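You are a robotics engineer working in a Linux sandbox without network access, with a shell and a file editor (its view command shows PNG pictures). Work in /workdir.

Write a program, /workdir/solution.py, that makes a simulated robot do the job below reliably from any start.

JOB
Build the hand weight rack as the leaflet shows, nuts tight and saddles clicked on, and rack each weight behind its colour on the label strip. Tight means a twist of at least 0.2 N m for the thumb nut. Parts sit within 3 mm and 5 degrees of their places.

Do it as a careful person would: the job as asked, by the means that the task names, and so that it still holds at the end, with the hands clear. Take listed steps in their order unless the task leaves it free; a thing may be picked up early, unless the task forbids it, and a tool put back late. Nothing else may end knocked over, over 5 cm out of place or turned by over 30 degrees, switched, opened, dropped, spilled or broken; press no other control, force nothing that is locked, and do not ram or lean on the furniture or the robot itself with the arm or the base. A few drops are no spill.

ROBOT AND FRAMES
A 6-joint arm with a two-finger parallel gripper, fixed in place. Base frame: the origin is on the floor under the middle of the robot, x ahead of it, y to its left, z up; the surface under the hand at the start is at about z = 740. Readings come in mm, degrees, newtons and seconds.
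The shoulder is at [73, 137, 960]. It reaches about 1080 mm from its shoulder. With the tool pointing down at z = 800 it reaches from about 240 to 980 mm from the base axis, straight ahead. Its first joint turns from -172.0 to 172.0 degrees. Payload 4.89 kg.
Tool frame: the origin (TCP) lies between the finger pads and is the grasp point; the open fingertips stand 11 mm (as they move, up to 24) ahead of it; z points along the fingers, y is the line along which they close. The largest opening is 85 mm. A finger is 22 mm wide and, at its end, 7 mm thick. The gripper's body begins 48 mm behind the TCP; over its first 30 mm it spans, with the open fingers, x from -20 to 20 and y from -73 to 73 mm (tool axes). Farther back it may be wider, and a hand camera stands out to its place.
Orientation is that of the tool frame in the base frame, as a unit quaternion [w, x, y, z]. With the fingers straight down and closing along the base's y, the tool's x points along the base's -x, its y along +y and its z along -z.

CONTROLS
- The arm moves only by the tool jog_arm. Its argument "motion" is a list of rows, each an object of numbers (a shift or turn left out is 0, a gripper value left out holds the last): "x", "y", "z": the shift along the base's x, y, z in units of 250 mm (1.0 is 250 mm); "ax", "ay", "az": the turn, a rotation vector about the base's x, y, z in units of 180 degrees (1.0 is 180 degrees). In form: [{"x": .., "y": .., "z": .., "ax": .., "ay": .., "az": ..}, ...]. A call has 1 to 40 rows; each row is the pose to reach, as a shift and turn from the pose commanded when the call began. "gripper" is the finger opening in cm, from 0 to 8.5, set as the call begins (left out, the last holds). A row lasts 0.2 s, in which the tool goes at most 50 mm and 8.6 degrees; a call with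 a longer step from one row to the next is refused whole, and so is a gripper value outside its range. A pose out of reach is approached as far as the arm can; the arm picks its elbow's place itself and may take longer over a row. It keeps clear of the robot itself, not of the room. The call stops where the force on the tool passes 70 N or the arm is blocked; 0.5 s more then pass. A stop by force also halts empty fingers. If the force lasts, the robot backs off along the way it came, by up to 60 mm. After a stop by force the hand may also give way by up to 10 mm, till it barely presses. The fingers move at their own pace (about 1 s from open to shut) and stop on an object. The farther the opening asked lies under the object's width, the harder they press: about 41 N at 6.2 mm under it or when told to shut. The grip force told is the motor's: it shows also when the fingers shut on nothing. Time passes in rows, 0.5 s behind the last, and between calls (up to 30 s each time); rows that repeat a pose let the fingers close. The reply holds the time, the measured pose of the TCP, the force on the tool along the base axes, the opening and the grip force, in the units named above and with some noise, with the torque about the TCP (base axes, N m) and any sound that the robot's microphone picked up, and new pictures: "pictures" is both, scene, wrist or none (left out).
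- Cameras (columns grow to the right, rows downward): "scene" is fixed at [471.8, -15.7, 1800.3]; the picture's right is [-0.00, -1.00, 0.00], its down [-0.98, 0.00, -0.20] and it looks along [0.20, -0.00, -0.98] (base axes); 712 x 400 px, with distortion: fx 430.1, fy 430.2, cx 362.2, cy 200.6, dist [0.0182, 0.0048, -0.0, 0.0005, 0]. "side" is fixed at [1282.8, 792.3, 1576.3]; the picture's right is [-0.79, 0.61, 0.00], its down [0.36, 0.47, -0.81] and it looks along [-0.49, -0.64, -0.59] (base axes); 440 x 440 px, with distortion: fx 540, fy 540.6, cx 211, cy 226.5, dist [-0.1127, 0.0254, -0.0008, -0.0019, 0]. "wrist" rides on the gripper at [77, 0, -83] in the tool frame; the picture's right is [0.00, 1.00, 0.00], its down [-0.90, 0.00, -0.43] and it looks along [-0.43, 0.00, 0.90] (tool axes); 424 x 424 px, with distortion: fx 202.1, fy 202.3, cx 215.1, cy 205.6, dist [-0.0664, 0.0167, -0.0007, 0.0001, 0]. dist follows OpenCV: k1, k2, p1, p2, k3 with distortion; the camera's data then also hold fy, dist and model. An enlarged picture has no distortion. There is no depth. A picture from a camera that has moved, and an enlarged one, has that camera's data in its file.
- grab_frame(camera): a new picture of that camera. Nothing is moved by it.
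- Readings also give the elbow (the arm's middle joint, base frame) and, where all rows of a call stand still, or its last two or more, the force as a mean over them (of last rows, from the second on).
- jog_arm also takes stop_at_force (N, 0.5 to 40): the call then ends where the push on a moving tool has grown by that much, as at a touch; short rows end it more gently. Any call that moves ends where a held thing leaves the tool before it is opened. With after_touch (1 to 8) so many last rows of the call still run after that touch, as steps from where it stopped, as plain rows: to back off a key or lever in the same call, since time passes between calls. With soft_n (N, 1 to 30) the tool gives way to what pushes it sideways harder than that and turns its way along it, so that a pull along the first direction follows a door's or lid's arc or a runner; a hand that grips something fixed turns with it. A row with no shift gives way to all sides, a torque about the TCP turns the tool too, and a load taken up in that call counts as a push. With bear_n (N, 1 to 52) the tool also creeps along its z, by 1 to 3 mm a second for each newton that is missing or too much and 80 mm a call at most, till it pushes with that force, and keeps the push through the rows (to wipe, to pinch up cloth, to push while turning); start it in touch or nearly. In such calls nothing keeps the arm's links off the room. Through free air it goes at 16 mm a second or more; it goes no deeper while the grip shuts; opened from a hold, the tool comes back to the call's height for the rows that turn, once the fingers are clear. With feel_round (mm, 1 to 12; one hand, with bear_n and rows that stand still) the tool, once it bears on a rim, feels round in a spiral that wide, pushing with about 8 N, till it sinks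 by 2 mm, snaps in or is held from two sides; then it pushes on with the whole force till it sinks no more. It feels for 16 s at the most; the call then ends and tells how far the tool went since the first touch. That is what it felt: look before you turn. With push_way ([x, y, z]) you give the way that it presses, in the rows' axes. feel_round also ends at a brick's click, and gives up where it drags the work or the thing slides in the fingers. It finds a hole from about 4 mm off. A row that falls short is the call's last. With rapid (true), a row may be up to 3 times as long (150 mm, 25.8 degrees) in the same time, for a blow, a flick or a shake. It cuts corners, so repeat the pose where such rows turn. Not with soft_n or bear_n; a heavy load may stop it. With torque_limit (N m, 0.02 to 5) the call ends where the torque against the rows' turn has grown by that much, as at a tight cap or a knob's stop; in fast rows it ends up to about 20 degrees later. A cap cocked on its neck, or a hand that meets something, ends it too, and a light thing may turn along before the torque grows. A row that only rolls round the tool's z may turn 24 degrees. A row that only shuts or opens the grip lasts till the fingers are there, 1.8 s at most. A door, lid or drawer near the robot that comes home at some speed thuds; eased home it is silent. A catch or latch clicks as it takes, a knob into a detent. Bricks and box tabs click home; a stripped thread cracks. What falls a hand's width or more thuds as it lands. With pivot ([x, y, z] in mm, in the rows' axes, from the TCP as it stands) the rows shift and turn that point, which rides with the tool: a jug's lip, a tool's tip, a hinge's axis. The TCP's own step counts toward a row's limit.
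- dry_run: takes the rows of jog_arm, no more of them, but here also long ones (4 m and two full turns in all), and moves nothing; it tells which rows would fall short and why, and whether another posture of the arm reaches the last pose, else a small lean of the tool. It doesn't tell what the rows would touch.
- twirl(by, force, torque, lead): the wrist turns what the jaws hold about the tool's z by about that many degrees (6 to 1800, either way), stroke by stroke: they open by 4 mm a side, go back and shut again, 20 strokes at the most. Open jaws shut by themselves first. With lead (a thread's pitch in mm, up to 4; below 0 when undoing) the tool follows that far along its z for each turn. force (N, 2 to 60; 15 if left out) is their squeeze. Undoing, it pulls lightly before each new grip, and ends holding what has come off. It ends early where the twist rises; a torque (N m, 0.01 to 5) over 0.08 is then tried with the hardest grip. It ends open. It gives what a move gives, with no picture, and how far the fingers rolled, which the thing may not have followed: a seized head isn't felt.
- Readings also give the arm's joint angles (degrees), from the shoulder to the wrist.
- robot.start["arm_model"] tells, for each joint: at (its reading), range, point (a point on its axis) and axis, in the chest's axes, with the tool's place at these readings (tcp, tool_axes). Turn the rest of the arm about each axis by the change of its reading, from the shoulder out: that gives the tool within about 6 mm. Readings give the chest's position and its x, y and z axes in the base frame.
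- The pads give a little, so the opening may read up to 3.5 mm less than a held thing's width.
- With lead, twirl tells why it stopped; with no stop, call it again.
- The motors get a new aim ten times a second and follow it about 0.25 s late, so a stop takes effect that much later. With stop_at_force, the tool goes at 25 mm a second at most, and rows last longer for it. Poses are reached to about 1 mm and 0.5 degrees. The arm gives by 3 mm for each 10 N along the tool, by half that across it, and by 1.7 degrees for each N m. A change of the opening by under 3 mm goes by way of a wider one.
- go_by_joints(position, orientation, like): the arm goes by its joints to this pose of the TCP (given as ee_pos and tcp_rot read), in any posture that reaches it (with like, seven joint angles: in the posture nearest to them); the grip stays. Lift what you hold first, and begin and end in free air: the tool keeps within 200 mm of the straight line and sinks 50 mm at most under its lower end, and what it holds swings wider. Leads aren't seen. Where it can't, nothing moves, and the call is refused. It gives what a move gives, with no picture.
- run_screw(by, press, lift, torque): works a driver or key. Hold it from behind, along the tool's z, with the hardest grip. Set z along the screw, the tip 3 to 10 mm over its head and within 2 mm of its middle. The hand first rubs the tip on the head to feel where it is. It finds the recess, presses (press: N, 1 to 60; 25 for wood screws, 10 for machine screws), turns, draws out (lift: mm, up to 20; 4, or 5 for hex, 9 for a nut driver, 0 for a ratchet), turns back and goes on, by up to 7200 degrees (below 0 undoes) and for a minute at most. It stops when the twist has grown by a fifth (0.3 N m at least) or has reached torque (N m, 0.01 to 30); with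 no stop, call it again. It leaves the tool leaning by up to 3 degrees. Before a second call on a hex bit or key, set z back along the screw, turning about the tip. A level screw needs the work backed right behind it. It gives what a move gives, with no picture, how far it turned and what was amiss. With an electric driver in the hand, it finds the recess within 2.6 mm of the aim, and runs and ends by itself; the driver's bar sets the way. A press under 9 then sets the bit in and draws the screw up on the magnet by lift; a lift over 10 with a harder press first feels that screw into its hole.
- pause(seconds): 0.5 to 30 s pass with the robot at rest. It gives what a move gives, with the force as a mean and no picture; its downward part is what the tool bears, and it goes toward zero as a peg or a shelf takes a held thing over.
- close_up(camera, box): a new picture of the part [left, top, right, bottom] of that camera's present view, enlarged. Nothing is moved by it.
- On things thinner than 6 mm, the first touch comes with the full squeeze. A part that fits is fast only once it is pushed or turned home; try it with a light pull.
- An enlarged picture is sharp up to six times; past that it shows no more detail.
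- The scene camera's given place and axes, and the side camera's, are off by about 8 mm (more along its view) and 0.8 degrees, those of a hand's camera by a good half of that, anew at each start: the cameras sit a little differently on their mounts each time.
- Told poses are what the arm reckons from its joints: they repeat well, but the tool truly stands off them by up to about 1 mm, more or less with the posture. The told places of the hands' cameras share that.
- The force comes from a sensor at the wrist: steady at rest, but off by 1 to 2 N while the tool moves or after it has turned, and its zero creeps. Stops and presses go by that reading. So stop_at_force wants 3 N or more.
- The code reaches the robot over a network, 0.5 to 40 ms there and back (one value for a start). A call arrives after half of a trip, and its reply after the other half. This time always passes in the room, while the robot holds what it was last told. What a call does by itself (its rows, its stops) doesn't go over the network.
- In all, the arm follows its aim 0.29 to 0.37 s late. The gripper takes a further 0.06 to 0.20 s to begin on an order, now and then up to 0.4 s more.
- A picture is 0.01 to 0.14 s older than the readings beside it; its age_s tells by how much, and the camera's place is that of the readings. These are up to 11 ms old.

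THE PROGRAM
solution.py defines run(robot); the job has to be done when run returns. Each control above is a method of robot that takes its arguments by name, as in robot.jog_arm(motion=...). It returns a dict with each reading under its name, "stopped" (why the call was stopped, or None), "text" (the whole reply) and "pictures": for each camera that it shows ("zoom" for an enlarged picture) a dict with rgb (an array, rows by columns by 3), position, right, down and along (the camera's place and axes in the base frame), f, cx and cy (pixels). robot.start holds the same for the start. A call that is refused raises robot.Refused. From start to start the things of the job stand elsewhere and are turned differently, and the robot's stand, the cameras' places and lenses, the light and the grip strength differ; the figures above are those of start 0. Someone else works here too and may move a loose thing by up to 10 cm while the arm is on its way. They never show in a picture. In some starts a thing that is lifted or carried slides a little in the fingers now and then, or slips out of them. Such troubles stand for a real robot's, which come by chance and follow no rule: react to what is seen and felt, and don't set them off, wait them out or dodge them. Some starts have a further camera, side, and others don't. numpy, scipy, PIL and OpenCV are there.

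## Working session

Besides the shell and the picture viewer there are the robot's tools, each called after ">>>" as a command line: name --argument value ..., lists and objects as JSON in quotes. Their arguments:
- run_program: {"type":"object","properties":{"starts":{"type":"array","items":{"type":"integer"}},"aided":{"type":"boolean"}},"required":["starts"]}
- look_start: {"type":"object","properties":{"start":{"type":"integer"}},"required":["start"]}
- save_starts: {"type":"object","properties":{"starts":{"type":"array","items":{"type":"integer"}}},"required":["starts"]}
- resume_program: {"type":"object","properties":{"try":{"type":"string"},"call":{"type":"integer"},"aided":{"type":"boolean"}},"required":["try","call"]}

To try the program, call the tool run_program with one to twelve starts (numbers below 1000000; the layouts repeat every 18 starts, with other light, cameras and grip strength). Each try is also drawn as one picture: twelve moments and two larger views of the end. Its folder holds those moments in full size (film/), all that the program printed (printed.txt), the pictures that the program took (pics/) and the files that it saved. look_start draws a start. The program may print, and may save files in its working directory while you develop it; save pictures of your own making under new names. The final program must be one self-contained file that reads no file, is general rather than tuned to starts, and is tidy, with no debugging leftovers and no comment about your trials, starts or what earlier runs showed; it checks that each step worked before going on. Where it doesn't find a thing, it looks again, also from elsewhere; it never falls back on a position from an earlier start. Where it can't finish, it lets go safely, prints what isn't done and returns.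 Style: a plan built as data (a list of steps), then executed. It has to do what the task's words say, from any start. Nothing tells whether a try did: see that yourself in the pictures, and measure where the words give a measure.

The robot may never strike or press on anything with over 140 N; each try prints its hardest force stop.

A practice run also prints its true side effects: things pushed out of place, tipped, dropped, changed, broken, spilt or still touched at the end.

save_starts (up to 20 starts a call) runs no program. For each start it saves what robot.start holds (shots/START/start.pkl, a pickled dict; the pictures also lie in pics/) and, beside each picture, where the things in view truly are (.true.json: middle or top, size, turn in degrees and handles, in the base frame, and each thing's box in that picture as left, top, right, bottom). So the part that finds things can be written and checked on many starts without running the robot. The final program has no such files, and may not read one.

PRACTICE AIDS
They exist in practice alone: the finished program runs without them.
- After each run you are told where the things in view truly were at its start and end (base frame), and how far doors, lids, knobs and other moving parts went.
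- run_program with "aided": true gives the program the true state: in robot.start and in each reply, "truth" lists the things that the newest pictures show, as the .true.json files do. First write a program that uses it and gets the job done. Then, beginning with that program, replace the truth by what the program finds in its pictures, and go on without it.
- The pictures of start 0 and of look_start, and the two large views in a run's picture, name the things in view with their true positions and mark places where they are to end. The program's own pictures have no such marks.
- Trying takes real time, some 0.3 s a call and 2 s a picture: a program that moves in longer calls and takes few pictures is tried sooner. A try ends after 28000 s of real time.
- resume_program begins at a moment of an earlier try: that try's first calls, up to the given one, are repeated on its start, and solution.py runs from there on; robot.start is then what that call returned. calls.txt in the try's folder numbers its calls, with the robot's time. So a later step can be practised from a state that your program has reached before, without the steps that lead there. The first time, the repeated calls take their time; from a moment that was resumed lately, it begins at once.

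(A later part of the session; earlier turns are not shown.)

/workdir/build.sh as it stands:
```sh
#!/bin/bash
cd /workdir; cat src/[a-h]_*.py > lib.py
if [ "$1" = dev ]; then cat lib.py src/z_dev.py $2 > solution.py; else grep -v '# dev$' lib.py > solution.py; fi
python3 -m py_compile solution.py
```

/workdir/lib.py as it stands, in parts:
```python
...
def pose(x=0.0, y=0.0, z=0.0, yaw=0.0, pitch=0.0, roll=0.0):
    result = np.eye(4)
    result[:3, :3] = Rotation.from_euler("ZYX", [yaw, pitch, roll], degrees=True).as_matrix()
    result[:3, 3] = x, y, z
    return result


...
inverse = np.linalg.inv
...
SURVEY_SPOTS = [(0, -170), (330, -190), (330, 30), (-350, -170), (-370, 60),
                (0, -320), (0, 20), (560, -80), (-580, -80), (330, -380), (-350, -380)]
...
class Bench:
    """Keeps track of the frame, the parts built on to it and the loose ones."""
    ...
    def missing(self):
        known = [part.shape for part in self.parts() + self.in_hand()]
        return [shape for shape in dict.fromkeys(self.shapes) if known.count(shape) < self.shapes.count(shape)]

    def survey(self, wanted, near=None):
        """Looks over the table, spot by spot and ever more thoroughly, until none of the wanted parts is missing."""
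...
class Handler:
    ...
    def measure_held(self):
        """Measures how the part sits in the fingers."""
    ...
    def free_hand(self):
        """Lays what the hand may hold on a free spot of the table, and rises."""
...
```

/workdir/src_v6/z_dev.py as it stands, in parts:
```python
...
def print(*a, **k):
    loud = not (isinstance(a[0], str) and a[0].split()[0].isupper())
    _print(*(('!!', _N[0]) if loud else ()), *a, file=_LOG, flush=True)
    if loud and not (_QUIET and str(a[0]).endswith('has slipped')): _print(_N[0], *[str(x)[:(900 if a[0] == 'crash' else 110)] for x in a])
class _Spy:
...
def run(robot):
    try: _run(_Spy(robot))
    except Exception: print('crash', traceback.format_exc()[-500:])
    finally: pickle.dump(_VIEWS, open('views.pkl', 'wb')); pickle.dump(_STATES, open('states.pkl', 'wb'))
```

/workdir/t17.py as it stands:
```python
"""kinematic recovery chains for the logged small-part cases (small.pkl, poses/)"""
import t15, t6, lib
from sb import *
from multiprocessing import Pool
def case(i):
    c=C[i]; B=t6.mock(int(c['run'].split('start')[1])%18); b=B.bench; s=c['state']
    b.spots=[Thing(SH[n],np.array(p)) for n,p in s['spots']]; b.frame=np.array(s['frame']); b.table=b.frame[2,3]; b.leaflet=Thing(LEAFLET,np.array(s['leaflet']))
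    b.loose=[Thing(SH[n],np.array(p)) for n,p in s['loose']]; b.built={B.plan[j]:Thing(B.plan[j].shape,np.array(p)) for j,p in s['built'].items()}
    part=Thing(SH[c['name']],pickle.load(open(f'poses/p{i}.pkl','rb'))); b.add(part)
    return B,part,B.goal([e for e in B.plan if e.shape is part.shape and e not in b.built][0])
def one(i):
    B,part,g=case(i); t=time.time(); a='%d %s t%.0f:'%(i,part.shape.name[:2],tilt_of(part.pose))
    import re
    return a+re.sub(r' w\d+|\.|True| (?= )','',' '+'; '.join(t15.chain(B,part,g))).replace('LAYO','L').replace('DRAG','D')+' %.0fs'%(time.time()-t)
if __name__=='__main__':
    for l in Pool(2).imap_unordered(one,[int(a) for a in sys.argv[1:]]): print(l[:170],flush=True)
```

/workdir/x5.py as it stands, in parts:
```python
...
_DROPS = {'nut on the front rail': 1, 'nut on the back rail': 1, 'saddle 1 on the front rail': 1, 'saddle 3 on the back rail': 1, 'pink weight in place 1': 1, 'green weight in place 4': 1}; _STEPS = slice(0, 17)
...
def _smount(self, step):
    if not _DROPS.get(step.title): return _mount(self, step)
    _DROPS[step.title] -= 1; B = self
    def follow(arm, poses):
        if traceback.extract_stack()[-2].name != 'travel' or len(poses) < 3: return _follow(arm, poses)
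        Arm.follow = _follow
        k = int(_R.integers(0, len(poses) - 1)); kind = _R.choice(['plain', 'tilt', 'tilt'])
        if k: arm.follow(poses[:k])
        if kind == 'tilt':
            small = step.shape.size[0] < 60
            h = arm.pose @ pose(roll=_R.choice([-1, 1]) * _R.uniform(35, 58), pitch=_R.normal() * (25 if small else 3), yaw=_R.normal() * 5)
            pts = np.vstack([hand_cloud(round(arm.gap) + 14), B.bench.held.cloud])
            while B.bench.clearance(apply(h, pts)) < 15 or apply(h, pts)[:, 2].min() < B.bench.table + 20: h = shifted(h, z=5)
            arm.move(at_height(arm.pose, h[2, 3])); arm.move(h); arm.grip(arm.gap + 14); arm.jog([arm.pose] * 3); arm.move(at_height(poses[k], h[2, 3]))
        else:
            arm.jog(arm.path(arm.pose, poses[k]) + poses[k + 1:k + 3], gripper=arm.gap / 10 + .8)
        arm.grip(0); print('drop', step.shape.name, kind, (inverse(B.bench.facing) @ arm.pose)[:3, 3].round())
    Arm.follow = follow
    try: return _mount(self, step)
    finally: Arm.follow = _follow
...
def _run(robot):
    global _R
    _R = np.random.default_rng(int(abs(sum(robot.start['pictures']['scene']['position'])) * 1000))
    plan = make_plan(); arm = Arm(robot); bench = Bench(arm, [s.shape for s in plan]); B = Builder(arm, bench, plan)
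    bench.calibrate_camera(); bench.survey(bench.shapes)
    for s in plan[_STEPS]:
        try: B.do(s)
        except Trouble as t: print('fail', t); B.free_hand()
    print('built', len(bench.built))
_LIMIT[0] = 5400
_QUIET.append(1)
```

```bash
cd /workdir && python3 - <<'E'
s=open('x5.py').read()
import re
s=re.sub(r"_DROPS = .*","_DROPS = {'nut on the front rail': 1, 'nut on the back rail': 1, 'saddle 2 on the front rail': 1, 'saddle 3 on the back rail': 2, 'pink weight in place 1': 1, 'green weight in place 4': 1}; _STEPS = [0, 1, 2, 6, 3, 13, 11, 4, 16]\nclass _Done(Exception): pass",s,1)
s=s.replace("    if not _DROPS.get(step.title): return","    if _DROPS.get(step.title) == 0:\n        self.measure_held(); self.free_hand(); self.bench.survey([step.shape], self.arm.pose[:3, 3]); raise _Done\n    if not _DROPS.get(step.title): return")
s=s.replace("for s in plan[_STEPS]:","for s in [plan[k] for k in _STEPS]:").replace("        except Trouble as t:","        except _Done: print('RECOVERED', s.title)\n        except Trouble as t:")
s=s.replace("print('drop', step.shape.name, kind, (inverse(B.bench.facing) @ arm.pose)[:3, 3].round())","print('drop', step.shape.name, kind)").replace("['plain', 'tilt', 'tilt']","['plain', 'tilt']")
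s=s.replace("_LIMIT[0] = 5400","_LIMIT[0] = 4500\n_survey = Bench.survey\ndef _ssurvey(self, wanted, near=None):\n    _survey(self, wanted, near)\n    del SURVEY_SPOTS[7:]\n    for shape in set(wanted) & set(self.missing()): print('lost', shape.name); self.shapes.remove(shape)\nBench.survey = _ssurvey")
open('x7.py','w').write(s)
s=open('src/z_dev.py').read()
s=s.replace("    except Exception: print('crash', traceback.format_exc()[-500:])","    except RuntimeError as e: print('out of time', e)\n    except Exception: print('crash', traceback.format_exc()[-500:])").replace("(_QUIET and str(a[0]).endswith('has slipped'))","(_QUIET and a[0] not in ('crash', 'built', 'lost', 'fail', 'out of time'))")
open('src/z_dev.py','w').write(s)
E
./build.sh dev x7.py
```

```text
<stdin>:3: DeprecationWarning: 'count' is passed as positional argument
```

>>> run_program --starts '[234,235,236,237,238,239,240,241,242,243]' --aided true

```text
start 234: the program ran to its end; ended at 1591 s after 947 calls; force stops 0; side effects: none; picture: runs/023_start234/film.png
truly, at the start (base frame, mm): hand weight rack frame middle [734.0, -176.0, 780.0], turned -135.0 degrees; rack rail middle [647.0, -77.0, 751.0], turned -132.0 degrees; rack rail middle [605.0, -21.0, 751.0], turned -135.0 degrees; label strip middle [586.0, 37.0, 747.0], turned -131.0 degrees; vinyl hand weight middle [939.0, 38.0, 761.0], turned -64.0 degrees; vinyl hand weight middle [820.0, 250.0, 761.0], turned -28.0 degrees; vinyl hand weight middle [1037.0, -19.0, 764.0], turned -29.0 degrees; vinyl hand weight middle [886.0, 177.0, 764.0], turned -48.0 degrees; thumb nut middle [751.0, 171.0, 749.0], turned -132.0 degrees; rack saddle middle [421.0, -172.0, 754.0], turned -162.0 degrees; rack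 saddle middle [457.0, -268.0, 754.0], turned 163.0 degrees; rack saddle middle [530.0, -319.0, 754.0], turned 55.0 degrees; rack saddle middle [577.0, -376.0, 754.0], turned -153.0 degrees; thumb nut middle [839.0, 79.0, 749.0], turned -150.0 degrees; rack saddle middle [336.0, -213.0, 754.0], turned -121.0 degrees; rack saddle middle [386.0, -302.0, 754.0], turned -135.0 degrees
truly, at the end (base frame, mm): hand weight rack frame middle [734.0, -176.0, 780.0], turned -135.0 degrees; rack rail middle [782.0, -225.0, 801.0], turned -135.0 degrees; rack rail middle [709.0, -150.0, 801.0], turned -135.0 degrees; label strip middle [683.0, -126.0, 765.0], turned -136.0 degrees; vinyl hand weight middle [641.0, -70.0, 761.0], turned -42.0 degrees; vinyl hand weight middle [817.0, 265.0, 761.0], turned -37.0 degrees; vinyl hand weight middle [1037.0, -19.0, 764.0], turned -29.0 degrees; vinyl hand weight middle [800.0, 143.0, 764.0], turned 95.0 degrees; thumb nut middle [839.0, 58.0, 749.0], turned -7.0 degrees; rack saddle middle [786.0, -74.0, 813.0], turned -135.0 degrees; rack saddle middle [628.0, 31.0, 754.0], turned 118.0 degrees; rack saddle middle [530.0, -319.0, 754.0], turned 55.0 degrees; rack saddle middle [465.0, -239.0, 754.0], turned 163.0 degrees; thumb nut middle [951.0, 110.0, 749.0], turned -38.0 degrees; rack saddle middle [336.0, -213.0, 754.0], turned -121.0 degrees; rack saddle middle [386.0, -302.0, 754.0], turned -135.0 degrees
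947 built 4

start 235: the program ran to its end; ended at 1525 s after 814 calls; force stops 0; side effects: none; picture: runs/023_start235/film.png
truly, at the start (base frame, mm): hand weight rack frame middle [700.0, -131.0, 780.0], turned -133.0 degrees; rack rail middle [600.0, -56.0, 751.0], turned -134.0 degrees; rack rail middle [561.0, -8.0, 751.0], turned -140.0 degrees; label strip middle [501.0, 34.0, 747.0], turned -139.0 degrees; vinyl hand weight middle [935.0, 128.0, 761.0], turned -74.0 degrees; vinyl hand weight middle [818.0, 311.0, 761.0], turned -45.0 degrees; vinyl hand weight middle [1046.0, 56.0, 764.0], turned -73.0 degrees; vinyl hand weight middle [885.0, 256.0, 764.0], turned -42.0 degrees; thumb nut middle [783.0, 185.0, 749.0], turned -133.0 degrees; rack saddle middle [347.0, -157.0, 754.0], turned -156.0 degrees; rack saddle middle [411.0, -200.0, 754.0], turned -122.0 degrees; rack saddle middle [463.0, -273.0, 754.0], turned 107.0 degrees; rack saddle middle [583.0, -374.0, 754.0], turned -155.0 degrees; thumb nut middle [721.0, 157.0, 749.0], turned 91.0 degrees; rack saddle middle [295.0, -238.0, 754.0], turned -113.0 degrees; rack saddle middle [337.0, -334.0, 754.0], turned -143.0 degrees
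truly, at the end (base frame, mm): hand weight rack frame middle [700.0, -131.0, 780.0], turned -133.0 degrees; rack rail middle [751.0, -179.0, 801.0], turned -133.0 degrees; rack rail middle [673.0, -108.0, 801.0], turned -133.0 degrees; label strip middle [648.0, -84.0, 765.0], turned -133.0 degrees; vinyl hand weight middle [876.0, 67.0, 761.0], turned -99.0 degrees; vinyl hand weight middle [818.0, 311.0, 761.0], turned -45.0 degrees; vinyl hand weight middle [1046.0, 56.0, 764.0], turned -73.0 degrees; vinyl hand weight middle [482.0, -268.0, 764.0], turned -118.0 degrees; thumb nut middle [702.0, 80.0, 749.0], turned 104.0 degrees; rack saddle middle [347.0, -157.0, 754.0], turned -156.0 degrees; rack saddle middle [411.0, -200.0, 754.0], turned -122.0 degrees; rack saddle middle [737.0, -56.0, 754.0], turned -131.0 degrees; rack saddle middle [574.0, -23.0, 754.0], turned 176.0 degrees; thumb nut middle [721.0, 157.0, 749.0], turned 91.0 degrees; rack saddle middle [295.0, -238.0, 754.0], turned -113.0 degrees; rack saddle middle [337.0, -334.0, 754.0], turned -143.0 degrees
394 lost saddle
814 built 3

start 236: the program ran to its end; ended at 1285 s after 774 calls; force stops 0; side effects: none; picture: runs/023_start236/film.png
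truly, at the start (base frame, mm): hand weight rack frame middle [800.0, -203.0, 780.0], turned -138.0 degrees; rack rail middle [670.0, -127.0, 751.0], turned -135.0 degrees; rack rail middle [617.0, -81.0, 751.0], turned -131.0 degrees; label strip middle [577.0, -28.0, 747.0], turned -133.0 degrees; vinyl hand weight middle [981.0, 70.0, 761.0], turned -35.0 degrees; vinyl hand weight middle [853.0, 246.0, 761.0], turned -45.0 degrees; vinyl hand weight middle [1062.0, 8.0, 764.0], turned -52.0 degrees; vinyl hand weight middle [946.0, 185.0, 764.0], turned -46.0 degrees; thumb nut middle [760.0, 86.0, 749.0], turned 31.0 degrees; rack saddle middle [449.0, -245.0, 754.0], turned -130.0 degrees; rack saddle middle [492.0, -287.0, 754.0], turned -139.0 degrees; rack saddle middle [545.0, -341.0, 754.0], turned -127.0 degrees; rack saddle middle [653.0, -447.0, 754.0], turned -146.0 degrees; thumb nut middle [826.0, 62.0, 749.0], turned -124.0 degrees; rack saddle middle [356.0, -295.0, 754.0], turned -119.0 degrees; rack saddle middle [404.0, -212.0, 754.0], turned -125.0 degrees
truly, at the end (base frame, mm): hand weight rack frame middle [800.0, -203.0, 780.0], turned -138.0 degrees; rack rail middle [776.0, -177.0, 801.0], turned -138.0 degrees; rack rail middle [846.0, -254.0, 801.0], turned -138.0 degrees; label strip middle [752.0, -150.0, 765.0], turned -138.0 degrees; vinyl hand weight middle [984.0, 66.0, 761.0], turned -31.0 degrees; vinyl hand weight middle [570.0, -22.0, 761.0], turned -43.0 degrees; vinyl hand weight middle [1062.0, 8.0, 764.0], turned -52.0 degrees; vinyl hand weight middle [751.0, 103.0, 764.0], turned -59.0 degrees; thumb nut middle [820.0, 21.0, 749.0], turned 51.0 degrees; rack saddle middle [449.0, -245.0, 754.0], turned -130.0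 degrees; rack saddle middle [492.0, -287.0, 754.0], turned -139.0 degrees; rack saddle middle [545.0, -341.0, 754.0], turned -127.0 degrees; rack saddle middle [653.0, -447.0, 754.0], turned -146.0 degrees; thumb nut middle [709.0, -16.0, 749.0], turned -45.0 degrees; rack saddle middle [356.0, -295.0, 754.0], turned -119.0 degrees; rack saddle middle [404.0, -212.0, 754.0], turned -125.0 degrees
774 built 3

start 237: the program ran to its end; ended at 1828 s after 868 calls; force stops 0; side effects: none; picture: runs/023_start237/film.png
truly, at the start (base frame, mm): hand weight rack frame middle [693.0, -148.0, 780.0], turned 42.0 degrees; rack rail middle [602.0, -28.0, 751.0], turned -137.0 degrees; rack rail middle [568.0, 16.0, 751.0], turned -133.0 degrees; label strip middle [514.0, 39.0, 747.0], turned -131.0 degrees; vinyl hand weight middle [915.0, 183.0, 761.0], turned -38.0 degrees; vinyl hand weight middle [746.0, 269.0, 761.0], turned -42.0 degrees; vinyl hand weight middle [1016.0, 73.0, 764.0], turned -11.0 degrees; vinyl hand weight middle [846.0, 243.0, 764.0], turned -42.0 degrees; thumb nut middle [767.0, 168.0, 749.0], turned -122.0 degrees; rack saddle middle [370.0, -165.0, 754.0], turned -152.0 degrees; rack saddle middle [446.0, -213.0, 754.0], turned -137.0 degrees; rack saddle middle [464.0, -279.0, 754.0], turned -130.0 degrees; rack saddle middle [575.0, -370.0, 754.0], turned -146.0 degrees; thumb nut middle [806.0, 62.0, 749.0], turned -119.0 degrees; rack saddle middle [293.0, -224.0, 754.0], turned 161.0 degrees; rack saddle middle [360.0, -292.0, 754.0], turned -157.0 degrees
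truly, at the end (base frame, mm): hand weight rack frame middle [693.0, -148.0, 780.0], turned 42.0 degrees; rack rail middle [728.0, -185.0, 792.0], turned -133.0 degrees; rack rail middle [647.0, -96.0, 801.0], turned -138.0 degrees; label strip middle [741.0, -200.0, 765.0], turned 42.0 degrees; vinyl hand weight middle [915.0, 183.0, 761.0], turned -38.0 degrees; vinyl hand weight middle [630.0, 1.0, 773.0], turned 103.0 degrees; vinyl hand weight middle [1016.0, 73.0, 764.0], turned -11.0 degrees; vinyl hand weight middle [846.0, 243.0, 764.0], turned -42.0 degrees; thumb nut middle [537.0, 34.0, 749.0], turned -173.0 degrees; rack saddle middle [370.0, -165.0, 754.0], turned -152.0 degrees; rack saddle middle [446.0, -213.0, 754.0], turned -137.0 degrees; rack saddle middle [464.0, -279.0, 754.0], turned -130.0 degrees; rack saddle middle [575.0, -370.0, 754.0], turned -146.0 degrees; thumb nut middle [776.0, 149.0, 749.0], turned -131.0 degrees; rack saddle middle [584.0, -31.0, 754.0], turned 24.0 degrees; rack saddle middle [360.0, -292.0, 754.0], turned -157.0 degrees
868 out of time dev time limit

start 238: the program ran to its end; ended at 1081 s after 708 calls; force stops 0; side effects: none; picture: runs/023_start238/film.png
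truly, at the start (base frame, mm): hand weight rack frame middle [608.0, -234.0, 780.0], turned -138.0 degrees; rack rail middle [510.0, -131.0, 751.0], turned -132.0 degrees; rack rail middle [448.0, -108.0, 751.0], turned -135.0 degrees; label strip middle [394.0, -92.0, 747.0], turned -136.0 degrees; vinyl hand weight middle [873.0, 10.0, 761.0], turned -43.0 degrees; vinyl hand weight middle [655.0, 178.0, 761.0], turned -39.0 degrees; vinyl hand weight middle [913.0, -79.0, 764.0], turned -42.0 degrees; vinyl hand weight middle [762.0, 146.0, 764.0], turned -41.0 degrees; thumb nut middle [664.0, 60.0, 749.0], turned -150.0 degrees; rack saddle middle [232.0, -236.0, 754.0], turned -116.0 degrees; rack saddle middle [327.0, -309.0, 754.0], turned -126.0 degrees; rack saddle middle [381.0, -379.0, 754.0], turned -93.0 degrees; rack saddle middle [489.0, -454.0, 754.0], turned -103.0 degrees; thumb nut middle [788.0, -59.0, 749.0], turned -133.0 degrees; rack saddle middle [180.0, -356.0, 754.0], turned -127.0 degrees; rack saddle middle [236.0, -428.0, 754.0], turned -153.0 degrees
truly, at the end (base frame, mm): hand weight rack frame middle [608.0, -234.0, 780.0], turned -138.0 degrees; rack rail middle [654.0, -285.0, 801.0], turned -138.0 degrees; rack rail middle [584.0, -209.0, 801.0], turned -138.0 degrees; label strip middle [560.0, -182.0, 765.0], turned -138.0 degrees; vinyl hand weight middle [873.0, 10.0, 761.0], turned -43.0 degrees; vinyl hand weight middle [650.0, 165.0, 761.0], turned -45.0 degrees; vinyl hand weight middle [913.0, -79.0, 764.0], turned -42.0 degrees; vinyl hand weight middle [664.0, 56.0, 764.0], turned 112.0 degrees; thumb nut middle [470.0, -18.0, 749.0], turned -54.0 degrees; rack saddle middle [484.0, -118.0, 754.0], turned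 144.0 degrees; rack saddle middle [327.0, -309.0, 754.0], turned -126.0 degrees; rack saddle middle [381.0, -379.0, 754.0], turned -93.0 degrees; rack saddle middle [489.0, -454.0, 754.0], turned -103.0 degrees; thumb nut middle [788.0, -59.0, 749.0], turned -133.0 degrees; rack saddle middle [664.0, -136.0, 813.0], turned -138.0 degrees; rack saddle middle [236.0, -428.0, 754.0], turned -153.0 degrees
708 built 4

start 239: the program ran to its end; ended at 1606 s after 907 calls; force stops 0; side effects: none; picture: runs/023_start239/film.png
truly, at the start (base frame, mm): hand weight rack frame middle [639.0, -279.0, 780.0], turned -138.0 degrees; rack rail middle [540.0, -192.0, 751.0], turned -137.0 degrees; rack rail middle [476.0, -144.0, 751.0], turned -132.0 degrees; label strip middle [447.0, -93.0, 747.0], turned -132.0 degrees; vinyl hand weight middle [898.0, 35.0, 761.0], turned -17.0 degrees; vinyl hand weight middle [726.0, 147.0, 761.0], turned -48.0 degrees; vinyl hand weight middle [974.0, -78.0, 764.0], turned -9.0 degrees; vinyl hand weight middle [810.0, 109.0, 764.0], turned -37.0 degrees; thumb nut middle [693.0, 35.0, 749.0], turned -164.0 degrees; rack saddle middle [287.0, -298.0, 754.0], turned -134.0 degrees; rack saddle middle [360.0, -346.0, 754.0], turned -148.0 degrees; rack saddle middle [399.0, -407.0, 754.0], turned -154.0 degrees; rack saddle middle [492.0, -485.0, 754.0], turned -127.0 degrees; thumb nut middle [780.0, -23.0, 749.0], turned -157.0 degrees; rack saddle middle [191.0, -356.0, 754.0], turned -97.0 degrees; rack saddle middle [282.0, -399.0, 754.0], turned -126.0 degrees
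truly, at the end (base frame, mm): hand weight rack frame middle [639.0, -279.0, 780.0], turned -138.0 degrees; rack rail middle [687.0, -330.0, 801.0], turned -138.0 degrees; rack rail middle [616.0, -253.0, 801.0], turned -138.0 degrees; label strip middle [591.0, -226.0, 765.0], turned -138.0 degrees; vinyl hand weight middle [898.0, 35.0, 761.0], turned -17.0 degrees; vinyl hand weight middle [742.0, 126.0, 761.0], turned 139.0 degrees; vinyl hand weight middle [974.0, -78.0, 764.0], turned -9.0 degrees; vinyl hand weight middle [486.0, -151.0, 764.0], turned 48.0 degrees; thumb nut middle [693.0, 35.0, 749.0], turned -164.0 degrees; rack saddle middle [287.0, -298.0, 754.0], turned -134.0 degrees; rack saddle middle [360.0, -346.0, 754.0], turned -148.0 degrees; rack saddle middle [399.0, -407.0, 754.0], turned -154.0 degrees; rack saddle middle [492.0, -485.0, 754.0], turned -127.0 degrees; thumb nut middle [801.0, -35.0, 749.0], turned 164.0 degrees; rack saddle middle [696.0, -181.0, 813.0], turned -138.0 degrees; rack saddle middle [291.0, -405.0, 754.0], turned -81.0 degrees
907 built 4

start 240: the program ran to its end; ended at 1780 s after 889 calls; force stops 0; side effects: none; picture: runs/023_start240/film.png
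truly, at the start (base frame, mm): hand weight rack frame middle [562.0, -305.0, 780.0], turned -139.0 degrees; rack rail middle [445.0, -211.0, 751.0], turned -141.0 degrees; rack rail middle [431.0, -128.0, 751.0], turned -134.0 degrees; label strip middle [380.0, -88.0, 747.0], turned -136.0 degrees; vinyl hand weight middle [764.0, -29.0, 761.0], turned -41.0 degrees; vinyl hand weight middle [677.0, 188.0, 761.0], turned -35.0 degrees; vinyl hand weight middle [871.0, -64.0, 764.0], turned -59.0 degrees; vinyl hand weight middle [728.0, 120.0, 764.0], turned -48.0 degrees; thumb nut middle [653.0, 27.0, 749.0], turned -164.0 degrees; rack saddle middle [224.0, -231.0, 754.0], turned -134.0 degrees; rack saddle middle [266.0, -353.0, 754.0], turned 142.0 degrees; rack saddle middle [327.0, -424.0, 754.0], turned -135.0 degrees; rack saddle middle [413.0, -499.0, 754.0], turned -132.0 degrees; thumb nut middle [697.0, -6.0, 749.0], turned -133.0 degrees; rack saddle middle [179.0, -352.0, 754.0], turned -53.0 degrees; rack saddle middle [223.0, -432.0, 754.0], turned -127.0 degrees
truly, at the end (base frame, mm): hand weight rack frame middle [562.0, -305.0, 780.0], turned -139.0 degrees; rack rail middle [539.0, -278.0, 801.0], turned -139.0 degrees; rack rail middle [608.0, -358.0, 801.0], turned -139.0 degrees; label strip middle [515.0, -251.0, 765.0], turned -139.0 degrees; vinyl hand weight middle [764.0, -29.0, 761.0], turned -41.0 degrees; vinyl hand weight middle [423.0, -100.0, 761.0], turned -89.0 degrees; vinyl hand weight middle [860.0, -47.0, 764.0], turned 121.0 degrees; vinyl hand weight middle [728.0, 120.0, 764.0], turned -48.0 degrees; thumb nut middle [591.0, -77.0, 749.0], turned -126.0 degrees; rack saddle middle [620.0, -207.0, 813.0], turned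 -139.0 degrees; rack saddle middle [266.0, -353.0, 754.0], turned 142.0 degrees; rack saddle middle [438.0, -203.0, 754.0], turned -51.0 degrees; rack saddle middle [413.0, -499.0, 754.0], turned -132.0 degrees; thumb nut middle [697.0, -6.0, 749.0], turned -133.0 degrees; rack saddle middle [179.0, -352.0, 754.0], turned -53.0 degrees; rack saddle middle [575.0, -255.0, 756.0], turned -51.0 degrees
400 lost saddle
889 built 4

start 241: the program ran to its end; ended at 1451 s after 856 calls; force stops 0; side effects: none; picture: runs/023_start241/film.png
truly, at the start (base frame, mm): hand weight rack frame middle [782.0, -268.0, 780.0], turned -134.0 degrees; rack rail middle [701.0, -149.0, 751.0], turned 43.0 degrees; rack rail middle [614.0, -147.0, 751.0], turned -134.0 degrees; label strip middle [581.0, -101.0, 747.0], turned -133.0 degrees; vinyl hand weight middle [987.0, 32.0, 761.0], turned -43.0 degrees; vinyl hand weight middle [895.0, 179.0, 761.0], turned -53.0 degrees; vinyl hand weight middle [1083.0, -18.0, 764.0], turned -25.0 degrees; vinyl hand weight middle [918.0, 83.0, 764.0], turned -42.0 degrees; thumb nut middle [741.0, 52.0, 749.0], turned -154.0 degrees; rack saddle middle [436.0, -235.0, 754.0], turned -142.0 degrees; rack saddle middle [507.0, -340.0, 754.0], turned -151.0 degrees; rack saddle middle [588.0, -417.0, 754.0], turned -125.0 degrees; rack saddle middle [630.0, -469.0, 754.0], turned -124.0 degrees; thumb nut middle [908.0, -61.0, 749.0], turned -160.0 degrees; rack saddle middle [387.0, -384.0, 754.0], turned -129.0 degrees; rack saddle middle [424.0, -448.0, 754.0], turned -118.0 degrees
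truly, at the end (base frame, mm): hand weight rack frame middle [782.0, -268.0, 780.0], turned -134.0 degrees; rack rail middle [757.0, -244.0, 801.0], turned 46.0 degrees; rack rail middle [833.0, -316.0, 801.0], turned -134.0 degrees; label strip middle [731.0, -220.0, 765.0], turned -134.0 degrees; vinyl hand weight middle [990.0, 35.0, 761.0], turned -42.0 degrees; vinyl hand weight middle [587.0, -141.0, 761.0], turned -179.0 degrees; vinyl hand weight middle [1083.0, -18.0, 764.0], turned -25.0 degrees; vinyl hand weight middle [833.0, 67.0, 764.0], turned 79.0 degrees; thumb nut middle [766.0, -43.0, 749.0], turned -124.0 degrees; rack saddle middle [436.0, -235.0, 754.0], turned -142.0 degrees; rack saddle middle [694.0, -142.0, 754.0], turned -47.0 degrees; rack saddle middle [588.0, -417.0, 754.0], turned -125.0 degrees; rack saddle middle [630.0, -469.0, 754.0], turned -124.0 degrees; thumb nut middle [900.0, -67.0, 749.0], turned -173.0 degrees; rack saddle middle [387.0, -384.0, 754.0], turned -129.0 degrees; rack saddle middle [424.0, -448.0, 754.0], turned -118.0 degrees
856 built 3

start 242: the program ran to its end; ended at 1983 s after 917 calls; force stops 0; side effects: none; picture: runs/023_start242/film.png
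truly, at the start (base frame, mm): hand weight rack frame middle [750.0, -333.0, 780.0], turned -132.0 degrees; rack rail middle [635.0, -239.0, 751.0], turned -135.0 degrees; rack rail middle [613.0, -195.0, 751.0], turned -135.0 degrees; label strip middle [535.0, -131.0, 747.0], turned -135.0 degrees; vinyl hand weight middle [947.0, -120.0, 761.0], turned -39.0 degrees; vinyl hand weight middle [746.0, 55.0, 761.0], turned -45.0 degrees; vinyl hand weight middle [1067.0, -171.0, 764.0], turned -32.0 degrees; vinyl hand weight middle [874.0, 40.0, 764.0], turned -50.0 degrees; thumb nut middle [761.0, -15.0, 749.0], turned -142.0 degrees; rack saddle middle [425.0, -291.0, 754.0], turned -87.0 degrees; rack saddle middle [465.0, -409.0, 754.0], turned -139.0 degrees; rack saddle middle [531.0, -469.0, 754.0], turned 62.0 degrees; rack saddle middle [621.0, -565.0, 754.0], turned -145.0 degrees; thumb nut middle [883.0, -93.0, 749.0], turned -154.0 degrees; rack saddle middle [363.0, -391.0, 754.0], turned -61.0 degrees; rack saddle middle [398.0, -472.0, 754.0], turned -173.0 degrees
truly, at the end (base frame, mm): hand weight rack frame middle [750.0, -333.0, 780.0], turned -132.0 degrees; rack rail middle [801.0, -380.0, 801.0], turned -132.0 degrees; rack rail middle [723.0, -309.0, 801.0], turned -132.0 degrees; label strip middle [697.0, -285.0, 765.0], turned -133.0 degrees; vinyl hand weight middle [947.0, -120.0, 761.0], turned -39.0 degrees; vinyl hand weight middle [627.0, -210.0, 761.0], turned 180.0 degrees; vinyl hand weight middle [1067.0, -171.0, 764.0], turned -32.0 degrees; vinyl hand weight middle [874.0, 40.0, 764.0], turned -50.0 degrees; thumb nut middle [679.0, -378.0, 753.0], turned -68.0 degrees; rack saddle middle [543.0, -187.0, 754.0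], turned -112.0 degrees; rack saddle middle [465.0, -409.0, 754.0], turned -139.0 degrees; rack saddle middle [531.0, -469.0, 754.0], turned 62.0 degrees; rack saddle middle [621.0, -565.0, 754.0], turned -145.0 degrees; thumb nut middle [883.0, -93.0, 749.0], turned -154.0 degrees; rack saddle middle [796.0, -229.0, 813.0], turned 47.0 degrees; rack saddle middle [398.0, -472.0, 754.0], turned -173.0 degrees
916 fail gave up on the nut on the back rail
917 out of time dev time limit

start 243: the program ran to its end; ended at 1129 s after 719 calls; force stops 0; side effects: none; picture: runs/023_start243/film.png
truly, at the start (base frame, mm): hand weight rack frame middle [724.0, -202.0, 780.0], turned -141.0 degrees; rack rail middle [616.0, -119.0, 751.0], turned -135.0 degrees; rack rail middle [588.0, -65.0, 751.0], turned -134.0 degrees; label strip middle [548.0, -23.0, 747.0], turned -131.0 degrees; vinyl hand weight middle [913.0, 48.0, 761.0], turned -48.0 degrees; vinyl hand weight middle [798.0, 241.0, 761.0], turned -50.0 degrees; vinyl hand weight middle [1022.0, -55.0, 764.0], turned -60.0 degrees; vinyl hand weight middle [872.0, 179.0, 764.0], turned -43.0 degrees; thumb nut middle [702.0, 154.0, 749.0], turned -101.0 degrees; rack saddle middle [397.0, -173.0, 754.0], turned -47.0 degrees; rack saddle middle [427.0, -275.0, 754.0], turned -160.0 degrees; rack saddle middle [493.0, -330.0, 754.0], turned -127.0 degrees; rack saddle middle [600.0, -446.0, 754.0], turned -119.0 degrees; thumb nut middle [760.0, 97.0, 749.0], turned -119.0 degrees; rack saddle middle [319.0, -295.0, 754.0], turned -107.0 degrees; rack saddle middle [336.0, -402.0, 754.0], turned -115.0 degrees
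truly, at the end (base frame, mm): hand weight rack frame middle [724.0, -202.0, 780.0], turned -141.0 degrees; rack rail middle [768.0, -256.0, 801.0], turned -140.0 degrees; rack rail middle [702.0, -176.0, 801.0], turned -141.0 degrees; label strip middle [679.0, -148.0, 765.0], turned -141.0 degrees; vinyl hand weight middle [913.0, 48.0, 761.0], turned -48.0 degrees; vinyl hand weight middle [779.0, 231.0, 761.0], turned 118.0 degrees; vinyl hand weight middle [1022.0, -55.0, 764.0], turned -60.0 degrees; vinyl hand weight middle [873.0, 178.0, 764.0], turned -43.0 degrees; thumb nut middle [610.0, -112.0, 749.0], turned -91.0 degrees; rack saddle middle [785.0, -107.0, 813.0], turned 39.0 degrees; rack saddle middle [420.0, -256.0, 754.0], turned 156.0 degrees; rack saddle middle [493.0, -330.0, 754.0], turned -127.0 degrees; rack saddle middle [600.0, -446.0, 754.0], turned -119.0 degrees; thumb nut middle [761.0, 97.0, 749.0], turned -109.0 degrees; rack saddle middle [319.0, -295.0, 754.0], turned -107.0 degrees; rack saddle middle [336.0, -402.0, 754.0], turned -115.0 degrees
719 built 4
```

```bash
cd /workdir && ./build.sh && wc -l solution.py && awk 'length>120' solution.py | head && ls runs | tail -15 && grep -n "# dev\|TODO\|pickle\|open(" solution.py | head
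```

```text
1928 solution.py
021_start228
022_start228
023_start234
023_start235
023_start236
023_start237
023_start238
023_start239
023_start240
023_start241
023_start242
023_start243
mock2
mock3
mock7
```

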